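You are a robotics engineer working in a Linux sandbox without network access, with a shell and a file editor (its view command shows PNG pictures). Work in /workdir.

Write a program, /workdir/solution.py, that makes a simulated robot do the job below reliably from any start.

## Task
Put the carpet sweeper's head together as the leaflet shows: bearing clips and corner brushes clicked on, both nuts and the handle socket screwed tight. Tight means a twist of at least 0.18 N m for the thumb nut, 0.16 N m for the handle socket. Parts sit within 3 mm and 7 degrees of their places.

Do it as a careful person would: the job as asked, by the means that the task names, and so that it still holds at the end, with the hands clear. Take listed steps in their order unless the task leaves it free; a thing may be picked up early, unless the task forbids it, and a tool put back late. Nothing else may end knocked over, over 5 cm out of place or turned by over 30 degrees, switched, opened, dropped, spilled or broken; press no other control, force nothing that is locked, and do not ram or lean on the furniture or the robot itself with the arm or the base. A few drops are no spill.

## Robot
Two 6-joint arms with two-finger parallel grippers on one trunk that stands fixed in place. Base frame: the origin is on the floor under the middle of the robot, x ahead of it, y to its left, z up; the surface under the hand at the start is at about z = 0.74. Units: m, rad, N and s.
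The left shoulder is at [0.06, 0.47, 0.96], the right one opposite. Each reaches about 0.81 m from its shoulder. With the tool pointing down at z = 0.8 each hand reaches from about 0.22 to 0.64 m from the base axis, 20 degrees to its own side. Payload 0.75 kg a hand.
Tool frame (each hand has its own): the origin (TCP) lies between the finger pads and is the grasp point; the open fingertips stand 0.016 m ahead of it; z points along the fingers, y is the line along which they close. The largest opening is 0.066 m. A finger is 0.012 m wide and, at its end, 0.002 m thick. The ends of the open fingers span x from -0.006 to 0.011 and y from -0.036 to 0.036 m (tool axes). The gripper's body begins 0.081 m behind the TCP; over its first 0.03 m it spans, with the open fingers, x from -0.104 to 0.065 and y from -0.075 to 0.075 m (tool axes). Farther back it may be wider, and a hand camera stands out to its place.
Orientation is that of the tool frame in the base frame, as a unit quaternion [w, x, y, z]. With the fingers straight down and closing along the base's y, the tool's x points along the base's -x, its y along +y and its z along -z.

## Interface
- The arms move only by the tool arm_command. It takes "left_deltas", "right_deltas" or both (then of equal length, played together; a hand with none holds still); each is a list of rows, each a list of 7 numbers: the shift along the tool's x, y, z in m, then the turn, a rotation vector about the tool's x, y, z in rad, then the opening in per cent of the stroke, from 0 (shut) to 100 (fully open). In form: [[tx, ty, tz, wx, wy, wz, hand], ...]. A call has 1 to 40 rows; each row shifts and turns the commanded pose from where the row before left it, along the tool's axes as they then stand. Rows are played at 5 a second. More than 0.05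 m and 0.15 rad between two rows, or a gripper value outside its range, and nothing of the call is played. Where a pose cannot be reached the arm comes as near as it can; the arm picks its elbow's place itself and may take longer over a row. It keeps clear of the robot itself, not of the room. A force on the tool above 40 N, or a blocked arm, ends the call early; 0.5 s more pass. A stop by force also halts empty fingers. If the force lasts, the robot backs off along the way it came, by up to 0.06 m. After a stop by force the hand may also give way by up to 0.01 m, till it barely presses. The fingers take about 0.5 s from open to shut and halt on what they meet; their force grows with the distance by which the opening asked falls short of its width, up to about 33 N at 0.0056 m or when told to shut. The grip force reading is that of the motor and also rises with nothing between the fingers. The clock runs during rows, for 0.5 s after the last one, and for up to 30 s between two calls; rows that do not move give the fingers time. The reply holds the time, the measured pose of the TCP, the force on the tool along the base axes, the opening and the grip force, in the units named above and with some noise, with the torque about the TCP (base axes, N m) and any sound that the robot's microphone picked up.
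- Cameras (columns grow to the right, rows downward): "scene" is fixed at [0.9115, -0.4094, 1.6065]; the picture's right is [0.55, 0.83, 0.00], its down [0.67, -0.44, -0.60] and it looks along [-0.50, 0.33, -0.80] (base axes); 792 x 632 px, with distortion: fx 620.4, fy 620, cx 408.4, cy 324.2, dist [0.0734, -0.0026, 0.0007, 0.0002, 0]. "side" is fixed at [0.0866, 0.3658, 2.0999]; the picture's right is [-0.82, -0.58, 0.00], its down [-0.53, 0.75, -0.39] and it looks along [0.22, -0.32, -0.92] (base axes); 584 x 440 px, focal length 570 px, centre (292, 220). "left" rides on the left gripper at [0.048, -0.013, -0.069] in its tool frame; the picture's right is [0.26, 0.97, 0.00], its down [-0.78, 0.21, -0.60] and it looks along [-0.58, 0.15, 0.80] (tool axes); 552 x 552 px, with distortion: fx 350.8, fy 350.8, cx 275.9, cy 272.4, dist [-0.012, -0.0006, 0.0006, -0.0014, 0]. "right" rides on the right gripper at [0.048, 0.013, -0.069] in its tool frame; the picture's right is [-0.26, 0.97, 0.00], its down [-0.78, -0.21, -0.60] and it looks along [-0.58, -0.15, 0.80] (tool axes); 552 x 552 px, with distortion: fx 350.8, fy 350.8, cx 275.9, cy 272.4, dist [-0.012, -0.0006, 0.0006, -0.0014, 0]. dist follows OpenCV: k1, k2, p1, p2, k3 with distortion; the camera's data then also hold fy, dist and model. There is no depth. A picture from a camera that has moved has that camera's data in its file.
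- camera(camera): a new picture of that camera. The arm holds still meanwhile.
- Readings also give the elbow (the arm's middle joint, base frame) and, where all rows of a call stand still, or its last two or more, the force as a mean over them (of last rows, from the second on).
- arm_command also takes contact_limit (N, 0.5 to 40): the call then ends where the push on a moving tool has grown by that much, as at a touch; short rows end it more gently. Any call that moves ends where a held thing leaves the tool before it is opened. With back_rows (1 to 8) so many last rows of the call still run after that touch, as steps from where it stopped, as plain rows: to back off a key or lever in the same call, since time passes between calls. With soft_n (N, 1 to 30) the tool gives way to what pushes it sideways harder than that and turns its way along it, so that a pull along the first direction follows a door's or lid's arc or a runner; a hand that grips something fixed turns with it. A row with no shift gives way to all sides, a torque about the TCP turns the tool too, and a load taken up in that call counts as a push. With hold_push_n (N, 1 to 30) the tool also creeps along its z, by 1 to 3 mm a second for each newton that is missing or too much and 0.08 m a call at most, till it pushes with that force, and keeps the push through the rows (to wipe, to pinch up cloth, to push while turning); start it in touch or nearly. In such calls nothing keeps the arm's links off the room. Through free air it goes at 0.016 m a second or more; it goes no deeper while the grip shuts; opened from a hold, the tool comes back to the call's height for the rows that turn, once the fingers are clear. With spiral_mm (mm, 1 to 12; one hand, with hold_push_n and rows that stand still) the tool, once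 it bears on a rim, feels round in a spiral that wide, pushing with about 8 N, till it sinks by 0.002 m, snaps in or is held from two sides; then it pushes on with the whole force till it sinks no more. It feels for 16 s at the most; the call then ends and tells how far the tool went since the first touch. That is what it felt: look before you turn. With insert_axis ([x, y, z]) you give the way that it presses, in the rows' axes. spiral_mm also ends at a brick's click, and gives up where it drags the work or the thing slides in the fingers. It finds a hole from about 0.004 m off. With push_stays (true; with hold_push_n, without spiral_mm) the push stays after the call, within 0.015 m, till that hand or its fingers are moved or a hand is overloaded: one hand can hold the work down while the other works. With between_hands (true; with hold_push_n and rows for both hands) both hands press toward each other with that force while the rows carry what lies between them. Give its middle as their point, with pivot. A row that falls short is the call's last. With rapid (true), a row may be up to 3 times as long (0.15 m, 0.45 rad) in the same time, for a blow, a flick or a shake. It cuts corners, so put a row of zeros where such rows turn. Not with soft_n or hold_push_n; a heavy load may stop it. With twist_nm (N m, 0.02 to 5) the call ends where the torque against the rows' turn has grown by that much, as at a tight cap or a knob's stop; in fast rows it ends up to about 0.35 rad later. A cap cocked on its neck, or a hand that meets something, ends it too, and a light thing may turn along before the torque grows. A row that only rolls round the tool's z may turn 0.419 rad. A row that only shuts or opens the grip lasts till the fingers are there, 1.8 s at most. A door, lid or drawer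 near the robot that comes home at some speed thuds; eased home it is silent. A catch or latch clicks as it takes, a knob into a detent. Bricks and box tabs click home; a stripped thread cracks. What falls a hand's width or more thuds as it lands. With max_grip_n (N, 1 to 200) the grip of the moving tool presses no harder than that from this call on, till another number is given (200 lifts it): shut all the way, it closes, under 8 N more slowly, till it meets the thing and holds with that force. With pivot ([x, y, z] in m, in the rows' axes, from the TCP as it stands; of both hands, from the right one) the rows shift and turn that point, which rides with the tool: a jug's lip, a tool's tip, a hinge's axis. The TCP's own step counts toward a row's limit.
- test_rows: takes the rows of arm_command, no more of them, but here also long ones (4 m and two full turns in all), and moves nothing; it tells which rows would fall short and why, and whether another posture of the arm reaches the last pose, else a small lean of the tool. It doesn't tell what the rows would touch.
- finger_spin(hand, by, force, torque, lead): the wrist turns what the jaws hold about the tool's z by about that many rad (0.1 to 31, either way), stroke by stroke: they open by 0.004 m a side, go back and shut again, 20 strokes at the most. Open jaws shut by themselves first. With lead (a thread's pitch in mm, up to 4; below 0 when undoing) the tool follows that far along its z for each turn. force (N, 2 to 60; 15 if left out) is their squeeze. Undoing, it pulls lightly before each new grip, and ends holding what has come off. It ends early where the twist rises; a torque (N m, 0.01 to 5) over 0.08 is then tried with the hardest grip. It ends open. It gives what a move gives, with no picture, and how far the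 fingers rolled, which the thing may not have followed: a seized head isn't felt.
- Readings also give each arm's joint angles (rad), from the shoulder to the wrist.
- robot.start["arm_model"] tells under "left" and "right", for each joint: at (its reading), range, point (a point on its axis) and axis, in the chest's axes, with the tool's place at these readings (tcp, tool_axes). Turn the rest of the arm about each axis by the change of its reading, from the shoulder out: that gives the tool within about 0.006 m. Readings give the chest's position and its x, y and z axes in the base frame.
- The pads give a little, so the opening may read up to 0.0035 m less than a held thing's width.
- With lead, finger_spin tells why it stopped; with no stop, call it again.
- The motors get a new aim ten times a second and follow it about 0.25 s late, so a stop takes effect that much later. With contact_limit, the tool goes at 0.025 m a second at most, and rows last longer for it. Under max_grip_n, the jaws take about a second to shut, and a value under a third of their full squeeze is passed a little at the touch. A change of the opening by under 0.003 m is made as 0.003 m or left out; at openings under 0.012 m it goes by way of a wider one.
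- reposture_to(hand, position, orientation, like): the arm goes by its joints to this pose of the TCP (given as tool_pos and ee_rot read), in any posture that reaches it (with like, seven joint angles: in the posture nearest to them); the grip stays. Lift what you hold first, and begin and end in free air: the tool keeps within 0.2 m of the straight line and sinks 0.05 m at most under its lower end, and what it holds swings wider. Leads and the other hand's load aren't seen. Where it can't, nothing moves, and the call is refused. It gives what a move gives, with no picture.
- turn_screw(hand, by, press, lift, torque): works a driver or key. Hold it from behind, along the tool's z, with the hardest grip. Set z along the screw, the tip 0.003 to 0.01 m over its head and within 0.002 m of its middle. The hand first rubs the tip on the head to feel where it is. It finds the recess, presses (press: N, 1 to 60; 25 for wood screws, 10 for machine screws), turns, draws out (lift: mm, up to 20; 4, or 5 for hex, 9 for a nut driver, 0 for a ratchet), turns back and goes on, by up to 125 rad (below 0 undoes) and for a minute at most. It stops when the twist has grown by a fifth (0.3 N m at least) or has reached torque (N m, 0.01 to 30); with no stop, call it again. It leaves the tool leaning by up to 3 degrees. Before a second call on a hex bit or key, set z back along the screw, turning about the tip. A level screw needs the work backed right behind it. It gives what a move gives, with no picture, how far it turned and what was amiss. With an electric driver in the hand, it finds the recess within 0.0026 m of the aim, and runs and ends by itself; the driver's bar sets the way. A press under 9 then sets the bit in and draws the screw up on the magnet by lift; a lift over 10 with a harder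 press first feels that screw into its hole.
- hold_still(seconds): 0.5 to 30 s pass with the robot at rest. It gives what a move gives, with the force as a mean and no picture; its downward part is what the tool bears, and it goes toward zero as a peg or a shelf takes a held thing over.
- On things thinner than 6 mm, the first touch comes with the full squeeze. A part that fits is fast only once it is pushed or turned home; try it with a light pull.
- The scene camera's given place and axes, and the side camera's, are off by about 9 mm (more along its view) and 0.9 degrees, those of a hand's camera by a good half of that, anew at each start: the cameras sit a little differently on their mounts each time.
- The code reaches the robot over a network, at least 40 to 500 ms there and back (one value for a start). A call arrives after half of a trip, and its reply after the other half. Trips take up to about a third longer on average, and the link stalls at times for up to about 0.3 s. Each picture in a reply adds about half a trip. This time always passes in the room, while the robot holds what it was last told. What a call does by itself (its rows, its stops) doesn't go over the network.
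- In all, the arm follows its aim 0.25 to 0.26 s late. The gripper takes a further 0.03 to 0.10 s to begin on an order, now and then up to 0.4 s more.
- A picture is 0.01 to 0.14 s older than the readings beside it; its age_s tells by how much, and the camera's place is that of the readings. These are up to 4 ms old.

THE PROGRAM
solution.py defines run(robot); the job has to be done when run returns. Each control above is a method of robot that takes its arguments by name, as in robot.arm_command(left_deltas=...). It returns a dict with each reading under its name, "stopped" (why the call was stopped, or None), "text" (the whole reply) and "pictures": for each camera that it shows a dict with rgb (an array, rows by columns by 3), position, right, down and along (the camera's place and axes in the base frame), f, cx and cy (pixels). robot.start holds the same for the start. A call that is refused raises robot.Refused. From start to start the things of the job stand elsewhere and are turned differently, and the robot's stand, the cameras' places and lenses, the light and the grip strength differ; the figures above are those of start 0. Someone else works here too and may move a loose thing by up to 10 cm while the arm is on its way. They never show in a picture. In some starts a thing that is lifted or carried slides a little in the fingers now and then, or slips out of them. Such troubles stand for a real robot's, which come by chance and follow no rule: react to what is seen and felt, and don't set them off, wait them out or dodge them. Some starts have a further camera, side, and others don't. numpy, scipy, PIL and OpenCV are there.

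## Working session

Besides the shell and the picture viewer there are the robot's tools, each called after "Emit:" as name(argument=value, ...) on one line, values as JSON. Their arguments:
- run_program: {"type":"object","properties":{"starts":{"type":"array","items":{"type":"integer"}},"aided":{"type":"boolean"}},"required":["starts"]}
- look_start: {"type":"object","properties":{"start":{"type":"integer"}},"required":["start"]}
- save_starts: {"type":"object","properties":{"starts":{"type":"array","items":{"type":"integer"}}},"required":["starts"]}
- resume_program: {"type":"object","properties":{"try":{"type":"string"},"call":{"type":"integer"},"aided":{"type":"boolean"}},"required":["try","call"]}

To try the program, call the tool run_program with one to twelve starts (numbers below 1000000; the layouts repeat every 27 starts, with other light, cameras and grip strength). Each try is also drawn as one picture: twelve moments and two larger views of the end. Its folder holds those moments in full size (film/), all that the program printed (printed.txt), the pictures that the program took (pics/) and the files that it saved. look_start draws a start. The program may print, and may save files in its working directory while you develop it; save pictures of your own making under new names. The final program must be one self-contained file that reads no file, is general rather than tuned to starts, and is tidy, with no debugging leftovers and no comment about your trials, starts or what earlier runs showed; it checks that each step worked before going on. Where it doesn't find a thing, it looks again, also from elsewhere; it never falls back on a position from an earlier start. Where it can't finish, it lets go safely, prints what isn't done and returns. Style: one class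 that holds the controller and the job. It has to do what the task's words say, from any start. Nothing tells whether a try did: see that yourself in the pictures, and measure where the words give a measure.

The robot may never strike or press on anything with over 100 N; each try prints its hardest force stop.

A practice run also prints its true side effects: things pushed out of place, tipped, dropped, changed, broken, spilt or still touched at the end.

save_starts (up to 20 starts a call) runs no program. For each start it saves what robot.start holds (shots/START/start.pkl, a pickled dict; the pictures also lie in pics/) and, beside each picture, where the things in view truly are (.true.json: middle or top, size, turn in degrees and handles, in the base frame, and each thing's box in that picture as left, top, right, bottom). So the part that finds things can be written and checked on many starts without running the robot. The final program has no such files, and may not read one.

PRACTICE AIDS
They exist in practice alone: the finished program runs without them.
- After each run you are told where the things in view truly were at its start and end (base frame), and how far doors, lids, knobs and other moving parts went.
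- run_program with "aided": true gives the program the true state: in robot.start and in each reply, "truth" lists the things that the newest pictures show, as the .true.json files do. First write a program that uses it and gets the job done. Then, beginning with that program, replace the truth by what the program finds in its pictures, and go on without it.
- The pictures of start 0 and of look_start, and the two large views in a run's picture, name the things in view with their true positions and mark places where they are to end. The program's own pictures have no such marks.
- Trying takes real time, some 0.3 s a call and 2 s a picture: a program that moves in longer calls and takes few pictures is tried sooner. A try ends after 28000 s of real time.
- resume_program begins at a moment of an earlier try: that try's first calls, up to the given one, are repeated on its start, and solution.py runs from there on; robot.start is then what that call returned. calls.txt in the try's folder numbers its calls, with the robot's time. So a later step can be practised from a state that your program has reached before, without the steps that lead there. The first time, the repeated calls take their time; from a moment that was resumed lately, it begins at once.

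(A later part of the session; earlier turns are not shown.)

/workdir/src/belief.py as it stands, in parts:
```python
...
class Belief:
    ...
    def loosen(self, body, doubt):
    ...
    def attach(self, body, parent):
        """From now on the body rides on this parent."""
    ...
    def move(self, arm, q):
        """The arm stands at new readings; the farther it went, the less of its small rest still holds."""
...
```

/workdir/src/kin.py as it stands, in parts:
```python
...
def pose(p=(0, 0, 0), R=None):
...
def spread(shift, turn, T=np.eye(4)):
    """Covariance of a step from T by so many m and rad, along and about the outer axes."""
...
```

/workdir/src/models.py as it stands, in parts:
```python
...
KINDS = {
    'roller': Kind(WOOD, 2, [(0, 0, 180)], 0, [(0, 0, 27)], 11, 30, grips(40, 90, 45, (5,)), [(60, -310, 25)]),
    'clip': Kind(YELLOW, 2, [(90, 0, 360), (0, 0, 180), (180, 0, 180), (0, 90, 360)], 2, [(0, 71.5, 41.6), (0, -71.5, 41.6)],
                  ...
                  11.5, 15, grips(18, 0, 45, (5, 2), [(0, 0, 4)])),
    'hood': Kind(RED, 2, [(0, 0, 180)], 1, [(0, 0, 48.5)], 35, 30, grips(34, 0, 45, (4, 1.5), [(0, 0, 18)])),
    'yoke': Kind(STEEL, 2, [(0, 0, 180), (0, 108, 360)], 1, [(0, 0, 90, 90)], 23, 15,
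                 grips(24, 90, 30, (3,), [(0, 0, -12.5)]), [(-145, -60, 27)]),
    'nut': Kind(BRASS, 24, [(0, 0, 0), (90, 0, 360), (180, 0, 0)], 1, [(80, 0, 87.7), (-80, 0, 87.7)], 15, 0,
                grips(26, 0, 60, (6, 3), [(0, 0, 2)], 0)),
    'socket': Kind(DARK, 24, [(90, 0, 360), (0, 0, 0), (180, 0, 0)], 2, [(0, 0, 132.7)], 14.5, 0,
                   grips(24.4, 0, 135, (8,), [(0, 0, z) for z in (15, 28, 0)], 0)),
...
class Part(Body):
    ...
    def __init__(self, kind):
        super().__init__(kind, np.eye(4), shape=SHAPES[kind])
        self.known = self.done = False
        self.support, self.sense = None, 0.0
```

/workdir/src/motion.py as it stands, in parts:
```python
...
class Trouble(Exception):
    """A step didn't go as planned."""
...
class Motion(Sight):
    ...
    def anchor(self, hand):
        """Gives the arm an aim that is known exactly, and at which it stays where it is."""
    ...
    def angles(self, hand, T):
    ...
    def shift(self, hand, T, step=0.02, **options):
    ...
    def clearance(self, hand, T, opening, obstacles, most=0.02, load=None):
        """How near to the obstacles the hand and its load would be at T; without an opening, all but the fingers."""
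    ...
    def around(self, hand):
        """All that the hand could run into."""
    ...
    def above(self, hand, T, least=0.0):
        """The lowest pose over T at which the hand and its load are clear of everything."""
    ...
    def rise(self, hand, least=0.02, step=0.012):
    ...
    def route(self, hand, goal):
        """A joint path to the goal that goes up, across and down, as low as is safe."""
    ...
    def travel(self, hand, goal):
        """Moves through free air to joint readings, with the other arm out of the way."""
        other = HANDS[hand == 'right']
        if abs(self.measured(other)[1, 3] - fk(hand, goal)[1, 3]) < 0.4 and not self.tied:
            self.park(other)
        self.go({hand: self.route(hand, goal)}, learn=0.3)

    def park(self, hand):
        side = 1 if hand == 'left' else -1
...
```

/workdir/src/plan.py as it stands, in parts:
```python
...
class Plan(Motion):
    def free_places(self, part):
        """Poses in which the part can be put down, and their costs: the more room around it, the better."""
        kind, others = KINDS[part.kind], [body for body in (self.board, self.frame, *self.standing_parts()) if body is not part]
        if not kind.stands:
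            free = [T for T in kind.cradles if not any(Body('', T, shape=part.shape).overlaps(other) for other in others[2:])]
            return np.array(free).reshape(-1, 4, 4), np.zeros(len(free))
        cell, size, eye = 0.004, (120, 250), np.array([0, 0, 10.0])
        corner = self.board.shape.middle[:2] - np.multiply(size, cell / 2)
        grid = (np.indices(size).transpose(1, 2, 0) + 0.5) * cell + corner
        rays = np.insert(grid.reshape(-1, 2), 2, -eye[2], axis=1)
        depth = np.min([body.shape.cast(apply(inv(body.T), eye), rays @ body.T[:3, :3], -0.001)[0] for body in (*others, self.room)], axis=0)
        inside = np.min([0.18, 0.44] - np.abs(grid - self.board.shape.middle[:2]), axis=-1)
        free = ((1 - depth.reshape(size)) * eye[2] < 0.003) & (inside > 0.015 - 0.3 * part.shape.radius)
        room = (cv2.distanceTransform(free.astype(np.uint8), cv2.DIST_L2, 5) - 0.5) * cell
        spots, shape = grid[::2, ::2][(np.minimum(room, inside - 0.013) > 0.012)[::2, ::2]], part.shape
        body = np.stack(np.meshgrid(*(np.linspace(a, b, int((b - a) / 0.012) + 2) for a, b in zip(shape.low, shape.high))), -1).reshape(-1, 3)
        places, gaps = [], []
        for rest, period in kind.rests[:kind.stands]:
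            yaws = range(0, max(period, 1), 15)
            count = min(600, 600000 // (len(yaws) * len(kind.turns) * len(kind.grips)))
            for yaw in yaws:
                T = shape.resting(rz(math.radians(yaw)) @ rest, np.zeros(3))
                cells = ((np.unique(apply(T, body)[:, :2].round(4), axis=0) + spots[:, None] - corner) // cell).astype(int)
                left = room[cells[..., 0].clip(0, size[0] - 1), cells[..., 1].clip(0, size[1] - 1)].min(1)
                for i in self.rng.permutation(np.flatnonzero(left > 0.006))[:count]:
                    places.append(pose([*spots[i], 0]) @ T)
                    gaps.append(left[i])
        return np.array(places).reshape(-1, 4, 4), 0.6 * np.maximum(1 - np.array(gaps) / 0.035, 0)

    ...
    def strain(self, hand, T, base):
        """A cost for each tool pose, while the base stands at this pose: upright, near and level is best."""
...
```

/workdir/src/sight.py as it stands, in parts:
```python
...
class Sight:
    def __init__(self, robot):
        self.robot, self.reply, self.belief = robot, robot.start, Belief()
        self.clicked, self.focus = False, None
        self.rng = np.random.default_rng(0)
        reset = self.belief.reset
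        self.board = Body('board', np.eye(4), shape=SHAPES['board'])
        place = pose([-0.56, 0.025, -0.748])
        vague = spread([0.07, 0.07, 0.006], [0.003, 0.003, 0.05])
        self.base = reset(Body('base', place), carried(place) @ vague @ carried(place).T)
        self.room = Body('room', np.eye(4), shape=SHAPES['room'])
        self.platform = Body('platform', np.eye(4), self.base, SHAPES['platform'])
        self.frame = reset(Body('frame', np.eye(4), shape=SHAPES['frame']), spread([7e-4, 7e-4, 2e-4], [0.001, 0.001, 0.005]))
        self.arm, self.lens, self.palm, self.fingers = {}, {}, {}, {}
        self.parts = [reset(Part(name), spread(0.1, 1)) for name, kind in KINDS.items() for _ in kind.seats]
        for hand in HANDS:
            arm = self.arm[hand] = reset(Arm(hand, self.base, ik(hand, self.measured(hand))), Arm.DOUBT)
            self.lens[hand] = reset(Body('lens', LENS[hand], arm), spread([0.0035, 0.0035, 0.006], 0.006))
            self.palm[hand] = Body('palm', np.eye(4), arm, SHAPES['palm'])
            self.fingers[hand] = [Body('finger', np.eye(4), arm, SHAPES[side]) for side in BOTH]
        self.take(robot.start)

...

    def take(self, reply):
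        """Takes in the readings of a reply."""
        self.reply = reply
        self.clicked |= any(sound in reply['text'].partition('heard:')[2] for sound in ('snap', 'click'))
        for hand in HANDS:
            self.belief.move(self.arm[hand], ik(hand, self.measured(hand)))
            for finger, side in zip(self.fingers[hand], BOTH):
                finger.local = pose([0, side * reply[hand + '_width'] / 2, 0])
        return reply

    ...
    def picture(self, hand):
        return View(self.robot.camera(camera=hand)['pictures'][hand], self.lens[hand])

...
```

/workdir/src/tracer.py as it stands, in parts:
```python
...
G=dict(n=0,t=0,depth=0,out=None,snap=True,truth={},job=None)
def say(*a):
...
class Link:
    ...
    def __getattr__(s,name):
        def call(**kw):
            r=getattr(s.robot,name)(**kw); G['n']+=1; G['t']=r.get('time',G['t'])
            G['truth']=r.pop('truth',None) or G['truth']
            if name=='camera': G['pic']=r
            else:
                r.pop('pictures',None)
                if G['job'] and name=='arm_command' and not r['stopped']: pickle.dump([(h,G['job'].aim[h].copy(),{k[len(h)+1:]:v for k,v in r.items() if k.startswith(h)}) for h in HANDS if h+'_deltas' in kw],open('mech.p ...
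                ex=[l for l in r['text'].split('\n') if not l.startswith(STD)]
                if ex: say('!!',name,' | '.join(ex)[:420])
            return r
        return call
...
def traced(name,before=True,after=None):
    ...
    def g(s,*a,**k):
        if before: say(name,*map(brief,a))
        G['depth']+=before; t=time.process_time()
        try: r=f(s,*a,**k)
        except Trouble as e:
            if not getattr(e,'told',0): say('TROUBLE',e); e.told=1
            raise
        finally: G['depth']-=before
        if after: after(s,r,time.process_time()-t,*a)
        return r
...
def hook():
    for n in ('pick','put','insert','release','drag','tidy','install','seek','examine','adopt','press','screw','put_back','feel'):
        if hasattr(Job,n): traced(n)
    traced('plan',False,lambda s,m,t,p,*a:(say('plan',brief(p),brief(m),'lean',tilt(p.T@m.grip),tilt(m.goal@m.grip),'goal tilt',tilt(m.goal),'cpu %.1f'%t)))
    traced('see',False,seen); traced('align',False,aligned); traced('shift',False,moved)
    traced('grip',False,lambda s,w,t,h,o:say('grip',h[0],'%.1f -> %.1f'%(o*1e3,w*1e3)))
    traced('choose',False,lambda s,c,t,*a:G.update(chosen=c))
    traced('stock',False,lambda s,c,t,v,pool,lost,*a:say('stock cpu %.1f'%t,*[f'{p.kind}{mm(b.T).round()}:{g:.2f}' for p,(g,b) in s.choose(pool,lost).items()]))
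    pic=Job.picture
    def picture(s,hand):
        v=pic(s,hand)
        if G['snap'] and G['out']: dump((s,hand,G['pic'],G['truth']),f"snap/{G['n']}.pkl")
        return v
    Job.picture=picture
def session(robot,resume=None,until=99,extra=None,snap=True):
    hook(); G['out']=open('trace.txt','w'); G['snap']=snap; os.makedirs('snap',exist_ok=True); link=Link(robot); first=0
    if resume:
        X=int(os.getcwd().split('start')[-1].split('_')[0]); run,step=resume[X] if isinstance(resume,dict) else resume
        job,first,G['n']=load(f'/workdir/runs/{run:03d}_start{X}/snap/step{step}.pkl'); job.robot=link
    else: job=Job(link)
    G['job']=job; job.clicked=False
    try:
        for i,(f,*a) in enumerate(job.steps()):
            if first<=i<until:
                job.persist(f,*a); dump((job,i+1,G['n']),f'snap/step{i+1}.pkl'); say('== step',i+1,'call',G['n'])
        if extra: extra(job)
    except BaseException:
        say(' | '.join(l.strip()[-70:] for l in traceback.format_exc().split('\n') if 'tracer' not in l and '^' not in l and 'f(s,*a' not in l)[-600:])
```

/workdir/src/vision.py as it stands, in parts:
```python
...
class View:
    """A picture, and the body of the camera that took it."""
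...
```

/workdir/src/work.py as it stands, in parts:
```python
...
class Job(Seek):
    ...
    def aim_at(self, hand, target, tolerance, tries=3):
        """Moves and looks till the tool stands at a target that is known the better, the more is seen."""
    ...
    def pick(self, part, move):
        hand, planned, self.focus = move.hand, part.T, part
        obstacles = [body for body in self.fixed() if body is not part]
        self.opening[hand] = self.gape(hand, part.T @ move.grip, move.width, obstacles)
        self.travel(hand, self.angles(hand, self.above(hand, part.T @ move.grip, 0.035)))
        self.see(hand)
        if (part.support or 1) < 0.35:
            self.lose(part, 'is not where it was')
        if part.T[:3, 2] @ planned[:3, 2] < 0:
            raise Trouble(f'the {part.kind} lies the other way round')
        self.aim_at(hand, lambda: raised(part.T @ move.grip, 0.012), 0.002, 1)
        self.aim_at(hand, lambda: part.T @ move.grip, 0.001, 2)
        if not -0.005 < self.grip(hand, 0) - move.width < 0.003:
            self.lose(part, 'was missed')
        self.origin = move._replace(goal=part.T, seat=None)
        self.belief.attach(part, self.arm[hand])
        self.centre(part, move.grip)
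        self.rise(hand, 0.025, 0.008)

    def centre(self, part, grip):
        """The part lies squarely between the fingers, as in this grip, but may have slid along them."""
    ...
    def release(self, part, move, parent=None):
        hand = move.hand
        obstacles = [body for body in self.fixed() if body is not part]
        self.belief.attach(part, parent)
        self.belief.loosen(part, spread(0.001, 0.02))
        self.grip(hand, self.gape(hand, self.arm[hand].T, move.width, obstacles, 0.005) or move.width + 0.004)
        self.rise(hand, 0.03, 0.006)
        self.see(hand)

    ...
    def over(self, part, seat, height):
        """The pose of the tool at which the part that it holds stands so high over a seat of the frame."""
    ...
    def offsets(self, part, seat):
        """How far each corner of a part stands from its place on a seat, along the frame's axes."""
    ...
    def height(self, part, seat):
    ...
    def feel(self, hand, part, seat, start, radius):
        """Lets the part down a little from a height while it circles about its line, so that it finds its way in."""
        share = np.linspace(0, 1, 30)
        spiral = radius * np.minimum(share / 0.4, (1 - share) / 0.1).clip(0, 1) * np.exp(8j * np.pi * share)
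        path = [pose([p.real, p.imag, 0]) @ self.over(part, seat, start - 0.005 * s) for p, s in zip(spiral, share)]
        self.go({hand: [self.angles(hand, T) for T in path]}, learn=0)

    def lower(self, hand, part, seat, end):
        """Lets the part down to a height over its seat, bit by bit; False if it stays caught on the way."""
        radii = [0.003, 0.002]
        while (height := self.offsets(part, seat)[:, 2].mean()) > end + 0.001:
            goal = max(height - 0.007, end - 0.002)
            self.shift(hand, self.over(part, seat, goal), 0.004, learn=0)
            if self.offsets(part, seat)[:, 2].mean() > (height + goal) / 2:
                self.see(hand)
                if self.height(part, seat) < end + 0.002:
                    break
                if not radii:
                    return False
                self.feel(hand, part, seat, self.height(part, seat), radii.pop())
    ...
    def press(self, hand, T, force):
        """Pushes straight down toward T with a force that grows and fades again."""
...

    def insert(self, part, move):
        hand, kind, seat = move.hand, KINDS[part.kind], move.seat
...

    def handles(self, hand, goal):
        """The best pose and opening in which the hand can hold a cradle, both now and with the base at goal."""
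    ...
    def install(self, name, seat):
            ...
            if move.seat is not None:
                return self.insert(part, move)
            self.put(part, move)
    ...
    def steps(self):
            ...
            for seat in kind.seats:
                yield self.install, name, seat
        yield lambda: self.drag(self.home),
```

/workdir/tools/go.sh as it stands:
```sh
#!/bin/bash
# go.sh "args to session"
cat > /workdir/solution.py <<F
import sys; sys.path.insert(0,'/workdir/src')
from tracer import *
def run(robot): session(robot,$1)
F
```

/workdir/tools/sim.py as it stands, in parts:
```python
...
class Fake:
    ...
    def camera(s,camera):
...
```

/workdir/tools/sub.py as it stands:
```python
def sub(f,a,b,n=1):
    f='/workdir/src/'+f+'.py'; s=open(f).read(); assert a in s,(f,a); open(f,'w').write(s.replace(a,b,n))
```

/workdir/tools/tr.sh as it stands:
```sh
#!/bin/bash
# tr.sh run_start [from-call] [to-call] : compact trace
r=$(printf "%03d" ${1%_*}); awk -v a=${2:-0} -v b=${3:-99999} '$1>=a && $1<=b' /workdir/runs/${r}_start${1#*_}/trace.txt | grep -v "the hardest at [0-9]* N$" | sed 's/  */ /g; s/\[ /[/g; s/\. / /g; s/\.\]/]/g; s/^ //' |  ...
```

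```bash
cd /workdir; cat runs/024_start0/log.txt
```

```text
zero [ 1.6  1.3  1.4  2.   8.  -2. ]
zero [ 1.5  1.2  1.2  2.   6.  -2. ]
zero [ 1.2  0.8  1.4  2.   6.  -2. ]
zero [ 1.3  0.3  1.7  4.   8.  -2. ]
zero [ 0.5 -0.3  2.   2.   6.  -2. ]
zero [ 0.9  0.5  1.1  2.   6.  -2. ]
zero [ 0.7  1.7  0.8  2.   6.  -2. ]
small [ 2.1  0.2  1.8  4.   6.  -2. ]
small [ 1.8  0.9  1.6  2.   6.  -2. ]
small [ 1.4  0.4  0.9  2.   6.  -2. ]
small [ 1.4  0.3  1.8  4.   6.  -2. ]
small [ 2.3  0.2  2.1  4.   8.  -2. ]
small [ 1.5  1.2  2.3  6.  10.  -2. ]
small [ 1.6  0.5  1.7  2.   6.  -2. ]
mm [ 1.1  0.9  0.7  2.   6.  -2. ]
mm [ 1.9  0.8  0.2  2.   6.  -2. ]
mm [ 0.   1.1  0.7  2.   6.  -2. ]
mm [ 1.4  0.8  1.1  2.   6.  -2. ]
mm [ 0.7  2.   1.4  2.   6.  -2. ]
mm [ 1.8  0.5  1.6  2.   6.  -2. ]
mm [ 0.8  1.2  1.4  4.   6.  -2. ]
float [ 1.1  0.2  1.6  2.   6.  -2. ]
float [ 0.8  0.8  0.7  4.   6.  -2. ]
float [ 2.1  1.4  2.   2.   6.  -2. ]
float [ 1.   1.9 -0.1  2.   6.  -2. ]
float [ 1.5  0.6  0.9  4.   6.  -2. ]
float [ 1.2  1.   0.9  2.   6.  -2. ]
float [ 1.7  1.6  1.6  4.   8.  -2. ]
rot [ 0.5  0.   2.1  4.  10.  -2. ]
rot [ 1.5  0.7  5.   6.  16.  -0. ]
rot [ 1.   0.1  2.3  8.   6.  -2. ]
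rot [ 2.1 -0.1  0.7  8.   8.  -0. ]
rot [1.1 0.7 1.8 4.  6.  2. ]
rot [1.3 0.7 1.5 2.  6.  2. ]
rot [ 1.1  0.7  3.   2.   6.  -0. ]
```

```bash
cd /workdir; cat > /tmp/e.py <<'E'
from sub import sub
sub('models',"[(0, 0, 48.5)], 35, 30,","[(0, 0, 51.5)], 35, 45,")
sub('models',"[(0, 0, 90, 90)], 23, 15,","[(0, 0, 93, 90)], 19.8, 15,")
sub('models',"[(80, 0, 87.7), (-80, 0, 87.7)], 15, 0,","[(80, 0, 90.7), (-80, 0, 90.7)], 12.1, 0,")
sub('models',"[(0, 0, 132.7)], 14.5, 0,","[(0, 0, 135.7)], 14.3, 0,")
sub('models',"[(0, 0, 27)], 11, 30,","[(0, 0, 27.5)], 10.5, 30,")
sub('models',"self.support, self.sense = None, 0.0","self.support, self.sense, self.clicks = None, 0.0, 0")
sub('sight',"self.clicked, self.focus = False, None","self.focus = None")
sub('sight',"""        self.reply = reply
        self.clicked |= any(sound in reply['text'].partition('heard:')[2] for sound in ('snap', 'click'))
""","""        self.reply = self.listen(reply)
""")
sub('sight',"""    def take(self, reply):""",'''    def listen(self, reply):
        """Counts the clicks that the part in focus makes."""
        if self.focus:
            self.focus.clicks += sum(reply['text'].partition('heard:')[2].count(sound) for sound in ('snap', 'click'))
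        return reply

    def take(self, reply):''')
sub('sight',"View(self.robot.camera(camera=hand)['pictures'][hand]","View(self.listen(self.robot.camera(camera=hand))['pictures'][hand]")
sub('motion',"""        self.go({hand: self.route(hand, goal)}, learn=0.3)

    def park""","""        self.go({hand: self.route(hand, goal)})
        self.anchor(hand)

    def park""")
sub('motion',"            self.go({hand: self.route(hand, goal)}, learn=0.3)\n\n    def viewpoint","            self.go({hand: self.route(hand, goal)})\n\n    def viewpoint")
sub('plan',"for body in (*others, self.room)], axis=0)","for body in (*others, self.room, self.platform)], axis=0)")
sub('work',"""        self.centre(part, move.grip)
        self.rise(hand, 0.025, 0.008)
""","""        self.centre(part, move.grip)
        self.rise(hand, 0.025, 0.008)
        part.clicks = 0
""")
sub('work',"self.belief.loosen(part, spread(0.001, 0.02))","self.belief.loosen(part, spread([0.001, 0.001, 0.0005], 0.015, part.T))")
sub('work',"start - 0.005 * s) for p, s in zip(spiral, share)]\n        self.go({hand: [self.angles(hand, T) for T in path]}, learn=0)",
 "start - 0.0025 * s) for p, s in zip(spiral, share)]\n        self.go({hand: [self.angles(hand, T) for T in path]}, learn=0, push=5 * share)")
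sub('work',"""            goal = max(height - 0.007, end - 0.002)
            self.shift(hand, self.over(part, seat, goal), 0.004, learn=0)
""","""            goal = max(height - 0.006, end - 0.001)
            self.shift(hand, self.over(part, seat, goal), 0.004, learn=0, push=2)
""")
s=open('/workdir/src/work.py').read()
a=s.index("    def insert(self, part, move):"); b=s.index("    def handles(")
s=s[:a]+'''    def approach(self, part, move):
        """Carries the part to just over its seat."""
        self.travel(move.hand, self.angles(move.hand, self.above(move.hand, self.over(part, move.seat, KINDS[part.kind].entry + 0.012))))
        self.see(move.hand)

    def confirm(self, part, seat):
        heights = self.offsets(part, seat)[:, 2]
        if abs(heights.mean()) > 0.0025 or np.abs(heights).max() > 0.004:
            raise Trouble(f'the {part.kind} does not sit right')
        part.done = True

    def insert(self, part, move):
        hand, kind, seat = move.hand, KINDS[part.kind], move.seat
        self.approach(part, move)
        for attempt in range(4):
            self.aim_at(hand, lambda: self.over(part, seat, kind.entry + 0.003), 0.0008, 2)
            self.belief.loosen(self.frame, spread([3e-4, 3e-4, 5e-5], [3e-4, 3e-4, 0.002]))
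            if part.kind in ('comb', 'yoke'):
                self.feel(hand, part, seat, kind.entry + 0.0005, 0.0014 + 0.0005 * attempt)
                self.see(hand)
                if self.height(part, seat) > kind.entry - 0.0012:
                    continue
            if self.lower(hand, part, seat, 0.002 if part.kind in ('clip', 'brush') else 0):
                break
        else:
            raise Trouble(f'the {part.kind} does not go in')
        for force in (14, 24, 32):
            if part.kind == 'clip' and not part.clicks:
                self.press(hand, self.over(part, seat, 0), force)
        self.see(hand)
        self.release(part, move, self.frame)
        self.confirm(part, seat)

    def touch(self, hand, part):
        """Sets the shut fingers down on top of a part, and gives the tool's pose there."""
        turns = [(rz(yaw) @ ry(np.pi + lean), [0.0086, 0, 0.016] if lean < 0.1 else [-0.0014, 0, 0.015])
                 for yaw in np.radians(range(0, 360, 15)) for lean in np.radians(range(-45, 46, 15))]
        poses = np.array([pose(part.shape.high * UP, R) @ pose(np.negative(tip)) for R, tip in turns])
        costs = self.strain(hand, pose(part.T[:3, 3]) @ poses, self.base.T)
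        obstacles = [body for body in self.around(hand) if body is not part]
        for i in np.argsort(costs):
            if costs[i] < np.inf and self.clearance(hand, pose(part.T[:3, 3]) @ poses[i], 0, obstacles, 0.008) >= 0.008:
                self.focus, self.opening[hand] = part, 0
                self.travel(hand, self.angles(hand, self.above(hand, pose(part.T[:3, 3]) @ poses[i], 0.03)))
                self.see(hand)
                self.aim_at(hand, lambda: pose(part.T[:3, 3] + 0.005 * UP) @ poses[i], 0.0012, 2)
                self.shift(hand, pose(part.T[:3, 3]) @ poses[i], 0.003, learn=0, push=3)
                return pose(part.T[:3, 3]) @ poses[i]
        raise Trouble(f'the {hand} hand does not get at the {part.kind}')

    def fasten(self):
        """Clicks the corner brushes on. While one hand presses, the other keeps the frame from tipping."""
        brushes, tops = sorted((part for part in self.parts if part.kind == 'brush'), key=lambda part: part.T[1, 3]), {}
        for hand, part in zip(HANDS, brushes):
            tops[hand] = self.touch(hand, part)
            self.tied = True
        for force, hand in itertools.product((15, 23, 30, 36), HANDS):
            if sum(part.clicks for part in brushes) < 2:
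                self.press(hand, tops[hand], force)
        for hand in HANDS:
            self.rise(hand, 0.03, 0.008)
            self.see(hand)
        self.tied = False
        if sum(part.clicks for part in brushes) < 2:
            raise Trouble('the brushes do not click')

    def screw(self, part, move):
        hand, kind, seat = move.hand, KINDS[part.kind], move.seat
        self.approach(part, move)
        self.aim_at(hand, lambda: self.over(part, seat, kind.entry + 0.003), 0.0006, 3)
        self.feel(hand, part, seat, kind.entry + 0.0005, 0.001)
        self.see(hand)
        self.belief.attach(part, self.frame)
        for by in (6.3, 12.6, 31, 31, 31, 31):
            self.take(self.robot.finger_spin(hand=hand, by=by, force=15, torque=0.27, lead=1))
            self.opening[hand] = self.reply[hand + '_width']
            self.belief.loosen(part, spread([5e-4, 5e-4, 0.004], 0.01, part.T))
            self.see(hand)
            if self.height(part, seat) < 0.001:
                break
        self.anchor(hand)
        self.rise(hand, 0.03, 0.006)
        self.see(hand)
        self.confirm(part, seat)

'''+s[b:]
s=s.replace("                return self.insert(part, move)","                return (self.screw if name in ('nut', 'socket') else self.insert)(part, move)")
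s=s.replace("""                yield self.install, name, seat
""","""                yield self.install, name, seat
            if name == 'brush':
                yield self.fasten,
""")
open('/workdir/src/work.py','w').write(s)
sub('tracer',"'screw','put_back','feel'):","'screw','touch','fasten','feel'):")
sub('tracer',"def session(robot,resume=None,until=99,extra=None,snap=True):\n","def session(robot,resume=None,until=99,extra=None,snap=True,skip=(),minutes=45,setbacks=4):\n    G['end']=time.time()+60*minutes; G['setbacks']=setbacks\n")
sub('tracer',"G['job']=job; job.clicked=False","G['job']=job\n    for p in job.parts: p.clicks=getattr(p,'clicks',0)")
sub('tracer',"if first<=i<until:","if first<=i<until and i+1 not in skip:")
sub('tracer',"        def call(**kw):\n","        def call(**kw):\n            if time.time()>G.get('end',1e99): raise TimeoutError('real time')\n")
sub('tracer',"            if not getattr(e,'told',0): say('TROUBLE',e); e.told=1\n","            if not getattr(e,'told',0):\n                say('TROUBLE',e); e.told=1; G['setbacks']=G.get('setbacks',99)-1\n                if G['setbacks']<0: raise RuntimeError('too many')\n")
sub('tracer',"if ex: say('!!',name,' | '.join(ex)[:420])","if ex: say('!!',name,' | '.join(ex)[:420])\n                if name=='finger_spin': say('spin',{k:kw[k] for k in kw if k!='hand'},*[np.array(r[kw['hand']+k]).round(n).tolist() for k,n in (('_tool_pos',4),('_force',0),('_moment',2),('_width',4),('_joint angles',2))],r['stopped'])")
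E
PYTHONPATH=tools python /tmp/e.py; cat /tmp/f.py | head -20; grep -n "minutes" src/tracer.py | head -3
```

```text
import sys; sys.path[:0]=['/workdir/tools','/workdir/src']
from sim import Fake
from tracer import *
f=Fake(0); Job.lost=lambda s:[p for p in s.parts if not p.known] if G['n']<12 else []
session(f,until=1)
90:def session(robot,resume=None,until=99,extra=None,snap=True,skip=(),minutes=45,setbacks=4):
91:    G['end']=time.time()+60*minutes; G['setbacks']=setbacks
```

```bash
cd /workdir; export OMP_NUM_THREADS=1; python -c "
import sys; sys.path.insert(0,'src'); import tracer"; tools/go.sh "resume=(23,3),skip=range(4,15),minutes=25"
```

```text
(no output)
```

Emit:
resume_program(try="023_start0", call=161, aided=true)

```text
start 0: the program ran to its end; ended at 997 s after 219 calls; force stops 0; side effects: none; picture: runs/025_start0/film.png
truly, at the start (base frame, m): brush roller middle [0.62, -0.335, 0.773], turned 0.0 degrees; sweeper wheel middle [0.529, -0.245, 0.773], turned 0.0 degrees; sweeper wheel middle [0.529, -0.303, 0.773], turned 0.0 degrees; fluff pan middle [0.422, 0.353, 0.771], turned -74.0 degrees; brush comb middle [0.415, 0.135, 0.771], turned -90.0 degrees; sweeper wheel middle [0.529, -0.361, 0.773], turned 0.0 degrees; sweeper wheel middle [0.529, -0.419, 0.773], turned 0.0 degrees; fluff pan middle [0.352, 0.315, 0.771], turned -90.0 degrees; brush comb middle [0.355, 0.135, 0.771], turned -90.0 degrees; sweeper hood middle [0.57, 0.275, 0.772], turned -90.0 degrees; handle yoke middle [0.415, -0.085, 0.775], turned 0.0 degrees; bearing clip middle [0.4, -0.324, 0.752], turned -68.0 degrees; corner brush middle [0.381, -0.243, 0.759], turned -104.0 degrees; thumb nut middle [0.314, 0.085, 0.752],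 turned 154.0 degrees; bearing clip middle [0.453, -0.189, 0.752], turned 113.0 degrees; corner brush middle [0.392, -0.46, 0.759], turned 90.0 degrees
truly, at the end (base frame, m): brush roller middle [0.523, -0.515, 0.773], turned -2.0 degrees; sweeper wheel middle [0.435, -0.422, 0.773], turned -2.0 degrees; sweeper wheel middle [0.433, -0.48, 0.773], turned -2.0 degrees; fluff pan middle [0.344, 0.178, 0.771], turned -76.0 degrees; brush comb middle [0.331, -0.039, 0.771], turned -92.0 degrees; sweeper wheel middle [0.432, -0.538, 0.773], turned -2.0 degrees; sweeper wheel middle [0.43, -0.596, 0.773], turned -2.0 degrees; fluff pan middle [0.316, 0.063, 0.771], turned -2.0 degrees; brush comb middle [0.271, -0.038, 0.771], turned -92.0 degrees; sweeper hood middle [0.472, -0.204, 0.799], turned 88.0 degrees; handle yoke middle [0.471, -0.204, 0.841], turned 88.0 degrees; bearing clip middle [0.303, -0.498, 0.752], turned -71.0 degrees; corner brush middle [0.395, -0.074, 0.774], turned -152.0 degrees; thumb nut middle [0.276, -0.263, 0.755], turned -110.0 degrees; bearing clip middle [0.36, -0.364, 0.752], turned 113.0 degrees; corner brush middle [0.387, -0.328, 0.774], turned 27.0 degrees
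Setback: the nut does not sit right.
Setback: the right arm does not reach.
Setback: the right arm does not reach.
Setback: the right arm does not reach.
```

```bash
cd /workdir; ls -d runs/025*; W=330 tools/tr.sh 25_0 | grep -vE " (shift|see|grip|pick|install|release|seek) " | head -70
```

```text
runs/025_start0
161 0 plan brush@[-179 -218 11]t0 r>[-80 127 26]SEAT lean 0 0 goal tilt 0 cpu 0.3
170 302 insert brush@[-179 -217 36]t0 r>[-80 127 26]SEAT
184 322 == step 15 call 184
184 322 plan brush@[-105 -378 11]t0 r>[-81 -126 26]SEAT lean 0 0 goal tilt 0 cpu 0.4
193 336 insert brush@[-104 -379 38]t0 r>[-81 -126 26]SEAT
206 351 == step 16 call 206
206 351 fasten
206 351 touch right brush@[-81 -127 28]t1
212 359 touch left brush@[-79 127 26]t1
220 370 press right [-73 -127 55] 15
221 372 press left [-81 133 51] 15
222 375 press right [-73 -127 55] 23
223 377 press left [-81 133 51] 23
224 380 press right [-73 -127 55] 30
225 382 !! arm_command heard: snap
225 382 press left [-81 133 51] 30
226 385 press right [-73 -127 55] 36
227 387 press left [-81 133 51] 36
228 390 !! arm_command heard: snap
232 394 == step 17 call 232
232 394 plan hood@[10 300 24]t0 l>[22 246 24] lean 15 15 goal tilt 0 cpu 0.7
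242 414 put hood@[8 301 44]t1 l>[22 246 24]
253 435 plan hood@[21 247 24]t0 r>[-0 -0 52]SEAT lean 45 45 goal tilt 0 cpu 0.6
265 454 insert hood@[22 246 46]t0 r>[-0 -0 52]SEAT
282 483 == step 18 call 282
282 483 plan yoke@[-145 -60 27]t0 r>[-0 -0 93]SEAT lean 0 0 goal tilt 0 cpu 0.4
291 497 insert yoke@[-145 -59 52]t1 r>[-0 -0 93]SEAT
298 505 feel right yoke@[-1 -1 114]t0 [0 0 93] 0.0203 0.0014
306 520 == step 19 call 306
306 520 plan nut@[31 -170 7]t0 r>[80 -1 91]SEAT lean 0 0 goal tilt 0 cpu 0.6
317 537 screw nut@[28 -170 32]t0 r>[80 -1 91]SEAT
326 550 feel right nut@[79 -2 104]t0 [80 0 91] 0.0126 0.0010
329 592 !! finger_spin fingers rolled: 6.178 | strokes: 5 | stopped: the arm has no room for the strokes
329 592 spin {'by': 6.3, 'force': 15, 'torque': 0.27, 'lead': 1} [0.5521, -0.2122, 0.8583] [-5.0, -1.0, 1.0] [-0.06, -0.41, -0.03] 0.0265 [0.44, 0.95, 0.0, 0.73, 0.12, 1.58, 3.06] the arm has no room for the strokes
331 622 !! finger_spin fingers rolled: 0.157 | strokes: 3 | stopped: the arm has no room for the strokes
331 622 spin {'by': 12.6, 'force': 15, 'torque': 0.27, 'lead': 1} [0.5519, -0.2126, 0.8605] [10.0, 4.0, 3.0] [-0.13, 0.15, 0.05] 0.0255 [0.44, 0.94, 0.0, 0.74, 0.12, 1.57, 2.72] the arm has no room for the strokes
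333 649 !! finger_spin fingers rolled: 0.052 | strokes: 3 | stopped: the arm has no room for the strokes
333 649 spin {'by': 31, 'force': 15, 'torque': 0.27, 'lead': 1} [0.5504, -0.2134, 0.8547] [4.0, 2.0, 1.0] [-0.09, 0.18, 0.06] 0.026 [0.44, 0.93, 0.0, 0.77, 0.13, 1.54, 2.91] the arm has no room for the strokes
335 720 !! finger_spin fingers rolled: 0.052 | strokes: 3
335 720 spin {'by': 31, 'force': 15, 'torque': 0.27, 'lead': 1} [0.5469, -0.2079, 0.8334] [2.0, 3.0, 7.0] [-0.19, -0.25, 0.0] 0.0655 [0.44, 0.94, 0.0, 0.83, 0.16, 1.47, 3.06] None
339 762 !! finger_spin fingers rolled: 0.0 | strokes: 0 | stopped: the jaws are shut, and hold nothing
339 762 spin {'by': 31, 'force': 15, 'torque': 0.27, 'lead': 1} [0.5472, -0.2095, 0.8405] [3.0, 1.0, 4.0] [0.07, 0.21, -0.17] 0.046 [0.44, 0.93, 0.0, 0.82, 0.15, 1.49, 2.66] the jaws are shut, and hold nothing
343 766 TROUBLE the nut does not sit right
343 766 plan nut@[80 -0 96]t2 r>[78 -1 91]SEAT lean 2 0 goal tilt 0 cpu 0.7
352 778 screw nut@[78 -1 111]t1 r>[78 -1 91]SEAT
362 792 feel right nut@[78 -1 107]t0 [80 0 91] 0.0126 0.0010
365 833 !! finger_spin fingers rolled: 5.306 | strokes: 5 | stopped: the arm has no room for the strokes
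365 833 spin {'by': 6.3, 'force': 15, 'torque': 0.27, 'lead': 1} [0.5516, -0.2125, 0.8593] [-15.0, -8.0, 0.0] [0.0, -0.39, 0.04] 0.0252 [0.45, 0.91, 0.0, 0.8, 0.09, 1.52, 2.9] the arm has no room for the strokes
367 860 !! finger_spin fingers rolled: 0.052 | strokes: 3 | stopped: the arm has no room for the strokes
367 860 spin {'by': 12.6, 'force': 15, 'torque': 0.27, 'lead': 1} [0.5518, -0.2128, 0.859] [4.0, 2.0, 0.0] [-0.07, 0.24, 0.1] 0.0252 [0.44, 0.91, 0.0, 0.8, 0.1, 1.51, 2.92] the arm has no room for the strokes
369 899 !! finger_spin fingers rolled: 0.052 | strokes: 3 | stopped: the arm has no room for the strokes
369 899 spin {'by': 31, 'force': 15, 'torque': 0.27, 'lead': 1} [0.5513, -0.2138, 0.8597] [4.0, 3.0, 3.0] [-0.05, 0.26, 0.07] 0.0265 [0.44, 0.91, 0.0, 0.8, 0.1, 1.52, 2.56] the arm has no room for the strokes
371 929 !! finger_spin fingers rolled: 0.419 | strokes: 3 | stopped: the arm has no room for the strokes
371 929 spin {'by': 31, 'force': 15, 'torque': 0.27, 'lead': 1} [0.5501, -0.214, 0.8589] [10.0, 5.0, 5.0] [-0.14, 0.26, 0.06] 0.0263 [0.44, 0.91, 0.0, 0.8, 0.1, 1.52, 3.0] the arm has no room for the strokes
373 963 !! finger_spin fingers rolled: 0.052 | strokes: 3 | stopped: the arm has no room for the strokes
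373 963 spin {'by': 31, 'force': 15, 'torque': 0.27, 'lead': 1} [0.5512, -0.2143, 0.8614] [-0.0, -1.0, 0.0] [0.03, -0.24, 0.02] 0.026 [0.44, 0.9, 0.0, 0.8, 0.11, 1.52, 2.44] the arm has no room for the strokes
375 992 !! finger_spin fingers rolled: 0.401 | strokes: 3 | stopped: the arm has no room for the strokes
375 992 spin {'by': 31, 'force': 15, 'torque': 0.27, 'lead': 1} [0.5506, -0.2139, 0.8615] [4.0, 3.0, 2.0] [-0.3, 0.12, -0.01] 0.0255 [0.44, 0.9, 0.0, 0.8, 0.11, 1.52, 3.06] the arm has no room for the strokes
377 993 TROUBLE the right arm does not reach
378 995 TROUBLE the right arm does not reach
379 996 TROUBLE the right arm does not reach
380 997 TROUBLE the right arm does not reach
380 997 les | raise Trouble(f'the {hand} arm does not reach') | motion.Trouble: the right arm does not reach | | During handling of the above exception, another exception occurred: | | Traceback (most recent call last): | b,i+1,G['n']),f'snap/step{i+1}.pkl'); say('== step',i+1,'call',G['n']) | File "/workdir/src/work.py", line 3
```

```bash
cd /workdir; for n in 15 17 18 19; do echo -n "$n:$(date -r runs/025_start0/snap/step$n.pkl +%H:%M:%S) "; done; for n in 328 330 332 334 340 364 366 376; do echo -n "$n:$(date -r runs/025_start0/snap/$n.pkl +%H:%M:%S) "; done; echo; W=130 tools/tr.sh 25_0 206 232 | grep -E "shift|see" | sed 's/ b0\.[0-9]* / /'; W=150 tools/tr.sh 25_0 265 366 | grep -E "shift|see|grip" | sed 's/ b0\.[0-9]* / /'
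```

```text
15:02:49:40 17:02:51:45 18:02:53:24 19:02:54:19 328:02:55:07 330:02:56:13 332:02:57:01 334:02:57:46 340:03:00:35 364:03:02:05 366:03:03:08 376:03:07:16 
206 351 see r f0.68 brush s0.72 err [-0.3 -0.3 1.9] [-1.1 0.7 0.1]
209 355 see r f0.60 brush s0.67 err [-0.3 -0.4 1.9] [-1 1.1 0.1]
210 357 shift r miss [-0.5 -0 0.1] F [1 0 4] w0.0 
211 357 see r f0.55 brush s0.65 err [-0.3 -0.4 2 ] [-0.8 1.4 0 ]
212 359 shift r miss [-1.2 -0.4 -1.3] F [1 0 5] w0.0 
215 365 see l f0.65 brush s0.00 err [0.8 0.3 0.1] [-0.7 0.9 0.1]
216 367 shift l miss [-0.3 0.8 -0.9] F [-4 6 4] w0.0 
217 367 see l f0.61 brush s0.00 err [0.8 0.3 0.1] [-0.7 0.9 0.1]
218 368 shift l miss [-0.2 0.4 -1 ] F [-2 4 2] w0.0 
219 368 see l f0.60 brush s0.00 err [0.9 0.3 0 ] [-0.7 0.9 0.1]
220 370 shift l miss [1.1 -1.6 2.8] F [-5 8 5] w0.0 
229 392 shift r miss [0.5 -0.2 0.2] F [-1 -1 -6] w0.0 
230 392 see r f0.40 brush s0.00 err [0.9 0.3 0 ] [-0.7 0.9 0.1] brush:0.23
231 394 shift l miss [0.4 -0.8 2.8] F [4 -5 -6] w0.0 
232 394 see l f0.71 brush s0.00 err [0.9 0.3 0 ] [-0.7 0.9 0.1]
265 454 shift r miss [-0.4 -1 -2.9] F [13 10 -7] w33.3 
269 468 see r f0.00 hood s0.80 err [0.5 -0.3 78 ] [-0.3 -0.7 -0.1] in hand [-11.5 -0.1 25.6]
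270 470 shift r miss [-0.9 -0.2 -2.4] F [0 2 2] w33.3 [-1 -0.3 35.6] [-0.3 0.1 -0.2]
271 470 see r f0.00 hood s0.80 err [-0.9 -0.3 35.6] [-0.3 0.1 -0.2] in hand [-11.5 -0.2 25.6]
272 471 shift r miss [-1 -0.9 -1.7] F [-0 0 -7] w33.3 [-1.2 -1.1 36.3] [-0.3 0.3 -0.2]
273 471 see r f0.00 hood s0.80 err [-1.2 -1.1 36.3] [-0.3 0.3 -0.2] in hand [-11.4 -0.2 25.7]
274 473 shift r miss [0.7 -0.6 0.2] F [-5 -4 3] w33.3 [0.7 -0.8 30.5] [-0.2 -0.1 -0.5]
275 474 shift r miss [-0 0.4 -1 ] F [1 1 1] w33.3 [-0.2 0.4 23.5] [0 0.2 -0.3]
276 476 shift r miss [-0 0.1 -2 ] F [-0 2 2] w33.3 [-0.2 0.2 15.5] [0.1 0.3 -0.1]
277 477 shift r miss [-0.8 -0.5 -3.5] F [-1 1 2] w33.3 [-1.1 -0.6 5.8] [-0.3 0.6 -0.1]
278 479 shift r miss [0.6 -0.2 -0.4] F [-7 -4 6] w33.3 [0.4 -0.4 -0.7] [-0.3 0.3 -0.2]
279 479 see r f0.00 hood s0.76 err [1.1 -0.4 -0.6] [-0.2 -0.6 -0.1] in hand [-10.9 -0.2 26.1]
280 480 grip r 44.0 -> 44.5
281 483 shift r miss [1 0 1.4] F [-1 -1 -5] w44.5 
282 483 see r f0.00 hood s0.79 err [0.8 -0.6 -0.1] [-0.1 -0.2 -0.1]
285 489 see r f0.75 yoke s0.74 [-145.2 -59.8 26.3] t0
286 491 shift r miss [-0.1 -0.6 0.1] F [2 0 3] w40.3 
287 491 see r f0.78 yoke s0.74 [-145.1 -59.8 26.2] t0
288 493 shift r miss [-0.7 -0.4 -0.8] F [0 -1 4] w40.3 
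289 493 see r f0.75 yoke s0.72 [-145.1 -59.8 26.2] t1
290 495 grip r 0.0 -> 23.1
291 497 shift r miss [0.8 0.6 1.2] F [-1 -1 -6] w23.1 
294 502 see r f0.00 yoke s0.77 err [0.1 -0.7 30.4] [0.5 0.4 -0.2] in hand [3.9 0 -1 ]
295 504 shift r miss [-0.6 -0.9 -1.4] F [2 1 3] w23.1 [-0.6 -0.9 21.4] [-0.1 0.1 -0.2]
296 504 see r f0.00 yoke s0.76 err [-0.6 -1.1 21.1] [0 0.1 -0.2] in hand [3.9 0 -1 ]
297 505 shift r miss [-0.5 -0.8 -1.6] F [-9 -6 -2] w23.1 [-0.5 -0.8 21.2] [-0.2 0.4 -0.2]
298 505 see r f0.00 yoke s0.77 err [-0.5 -0.7 21.2] [-0.1 0.4 -0.2] in hand [3.9 0 -1 ]
300 512 see r f0.00 yoke s0.76 err [-0.6 -0.7 14.5] [-0.3 0.6 0 ] in hand [3.9 0.1 -1 ]
301 514 shift r miss [-0.6 -0.7 -2.4] F [-0 -1 2] w23.1 [-0.6 -0.7 6.1] [-0.4 0.5 -0 ]
302 516 shift r miss [-0.3 -0.3 -0.1] F [-0 0 5] w23.1 [-0.3 -0.3 -0.1] [-0.3 0.3 0 ]
303 516 see r f0.00 yoke s0.76 err [-0.3 -0.3 0.1] [-0.2 0.3 0.1] in hand [3.9 0.1 -1 ]
304 517 grip r 28.0 -> 28.1
305 520 shift r miss [0.8 0.1 2.9] F [-0 0 -5] w28.1 
306 520 see r f0.00 yoke s0.76 err [-0.2 -0.5 0 ] [-0.1 -0.2 -0.1]
309 529 see r f0.78 nut s0.76 [30.8 -169.9 7.3] t0
310 531 shift r miss [0.4 -0.3 -0.4] F [-7 -2 2] w42.1 
311 531 see r f0.00 nut s0.74 [30.7 -169.9 7.3] t0
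312 533 shift r miss [-0.7 0.5 -1.4] F [-3 -2 2] w42.1 
313 533 see r f0.00 nut s0.77 [30.3 -169.9 7.3] t0
314 534 shift r miss [2 1 3.3] F [9 2 -6] w42.1 
315 534 see r f0.00 nut s0.76 [30.4 -169.8 7.3] t0
316 535 grip r 0.0 -> 26.0
317 537 shift r miss [-1.8 -0.5 -0.4] F [2 0 -5] w26.0 
320 545 see r f0.67 nut s0.71 err [-1.3 0.5 25.1] [-1 -2 -0.1] in hand [1.5 0.1 15.7]
321 547 shift r miss [-0.1 0.1 -1.8] F [-16 -7 -1] w26.0 [-0.2 0 13.3] [-0.1 0 -0 ]
322 547 see r f0.80 nut s0.69 err [-0 -0.1 13.3] [-0.2 -0.1 0.1] in hand [1.5 0.2 15.6]
323 548 shift r miss [-0.2 -0.2 -1.4] F [-13 -6 -2] w26.0 [-0.3 -0.2 13.7] [0.2 0.1 -0.1]
324 548 see r f0.83 nut s0.70 err [-0.2 -0.2 13.7] [0.2 0.1 -0.1] in hand [1.5 0.2 15.6]
325 550 shift r miss [-0.1 -0.3 -1.5] F [-12 -6 -2] w26.0 [-0.1 -0.2 13.6] [0.2 0.2 -0.1]
326 550 see r f0.82 nut s0.71 err [-0 -0.3 13.6] [0.2 0.1 -0.1] in hand [1.6 0.2 15.6]
328 557 see r f0.76 nut s0.69 err [1.3 -0 7.7] [-0 -0.4 -0.1] in hand [1.6 0.2 15.7]
330 592 see r f0.77 nut s0.63 err [1.3 0.1 5.9] [-0.1 -0.8 -0 ]
332 622 see r f0.81 nut s0.68 err [1.4 0.2 5.8] [0.1 -1.1 0 ]
334 649 see r f0.74 nut s0.68 err [2 0.1 6 ] [1.2 -2 -0.1]
336 720 see r f0.72 nut s0.65 err [2.5 0.1 6.2] [1.6 -1.7 -0.3]
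337 759 !! finger_spin fingers rolled: 0.0 | strokes: 0 | stopped: the grip shut on nothing
338 759 see r f0.00 nut s0.69 err [1.8 0.9 5.1] [2 -1.5 -0.1] hood:0.44
340 762 see r f0.10 nut s0.69 err [1.6 0.9 5 ] [2.1 -1.3 -0.1] hood:0.44
342 766 shift r miss [1 0.3 2.4] F [3 1 -4] w46.3 
343 766 see r f0.00 nut s0.71 err [1.5 0.7 5.1] [2 -1.3 -0.1] brush:0.18
343 766 seek None
346 770 see r f0.00 nut s0.72 err [1.4 0.6 5.2] [1.9 -1.3 -0.1] brush:0.31
347 772 shift r miss [-0.4 -0.3 -0.6] F [3 2 3] w42.4 
348 772 see r f0.00 nut s0.69 err [1.3 0.6 5.4] [1.8 -1.4 -0.2] brush:0.10
349 774 shift r miss [0.7 -0 -0.5] F [1 -0 3] w42.4 
350 774 see r f0.00 nut s0.66 err [1.3 0.6 5.6] [1.8 -1.4 -0.2]
351 776 grip r 0.0 -> 25.2
352 778 shift r miss [-2.2 -0.5 -10.3] F [2 -0 -11] w25.0 [-0.7 -0.2 20.3] [1.4 -0.3 -0.4]
356 788 see r f0.00 nut s0.71 err [-1 -0.1 16.3] [-1 -0.8 -0.1] in hand [-0.7 0.1 12.6] yoke:0.21
357 790 shift r miss [-0.5 0.1 -2.2] F [-14 -7 -4] w24.7 [-0.5 0.1 12.9] [-0 0.1 -0 ]
358 790 see r f0.00 nut s0.70 err [-0.4 0.2 12.8] [-0.1 0.1 -0 ] in hand [-0.7 0.2 12.6] yoke:0.36
359 791 shift r miss [-0.2 0.2 -2.6] F [-5 -2 -6] w24.7 [-0.3 0.2 12.5] [-0.1 0.3 -0 ]
360 791 see r f0.00 nut s0.71 err [-0.4 0.2 12.7] [-0.1 0.3 -0 ] in hand [-0.6 0.2 12.6] yoke:0.39
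361 792 shift r miss [-0.5 0.9 1.4] F [-7 -3 -9] w24.7 [-0.6 0.9 16.5] [0 0.3 0 ]
362 792 see r f0.80 nut s0.70 err [-0.8 0.6 16.5] [-0 0.1 -0 ] in hand [-0.6 0.2 12.7] yoke:0.25
364 800 see r f0.71 nut s0.68 err [1.4 -0.3 8.3] [0.2 0.1 -0.2] in hand [-0.6 0.2 12.7]
366 833 see r f0.80 nut s0.70 err [1.5 0.6 7.1] [1.5 -1.8 0.3]
```

```bash
cd /workdir; export OMP_NUM_THREADS=1; python tools/snap.py -n 3 -s 480 25_0:215,219,294,326,328,330
```

```text
(no output)
```

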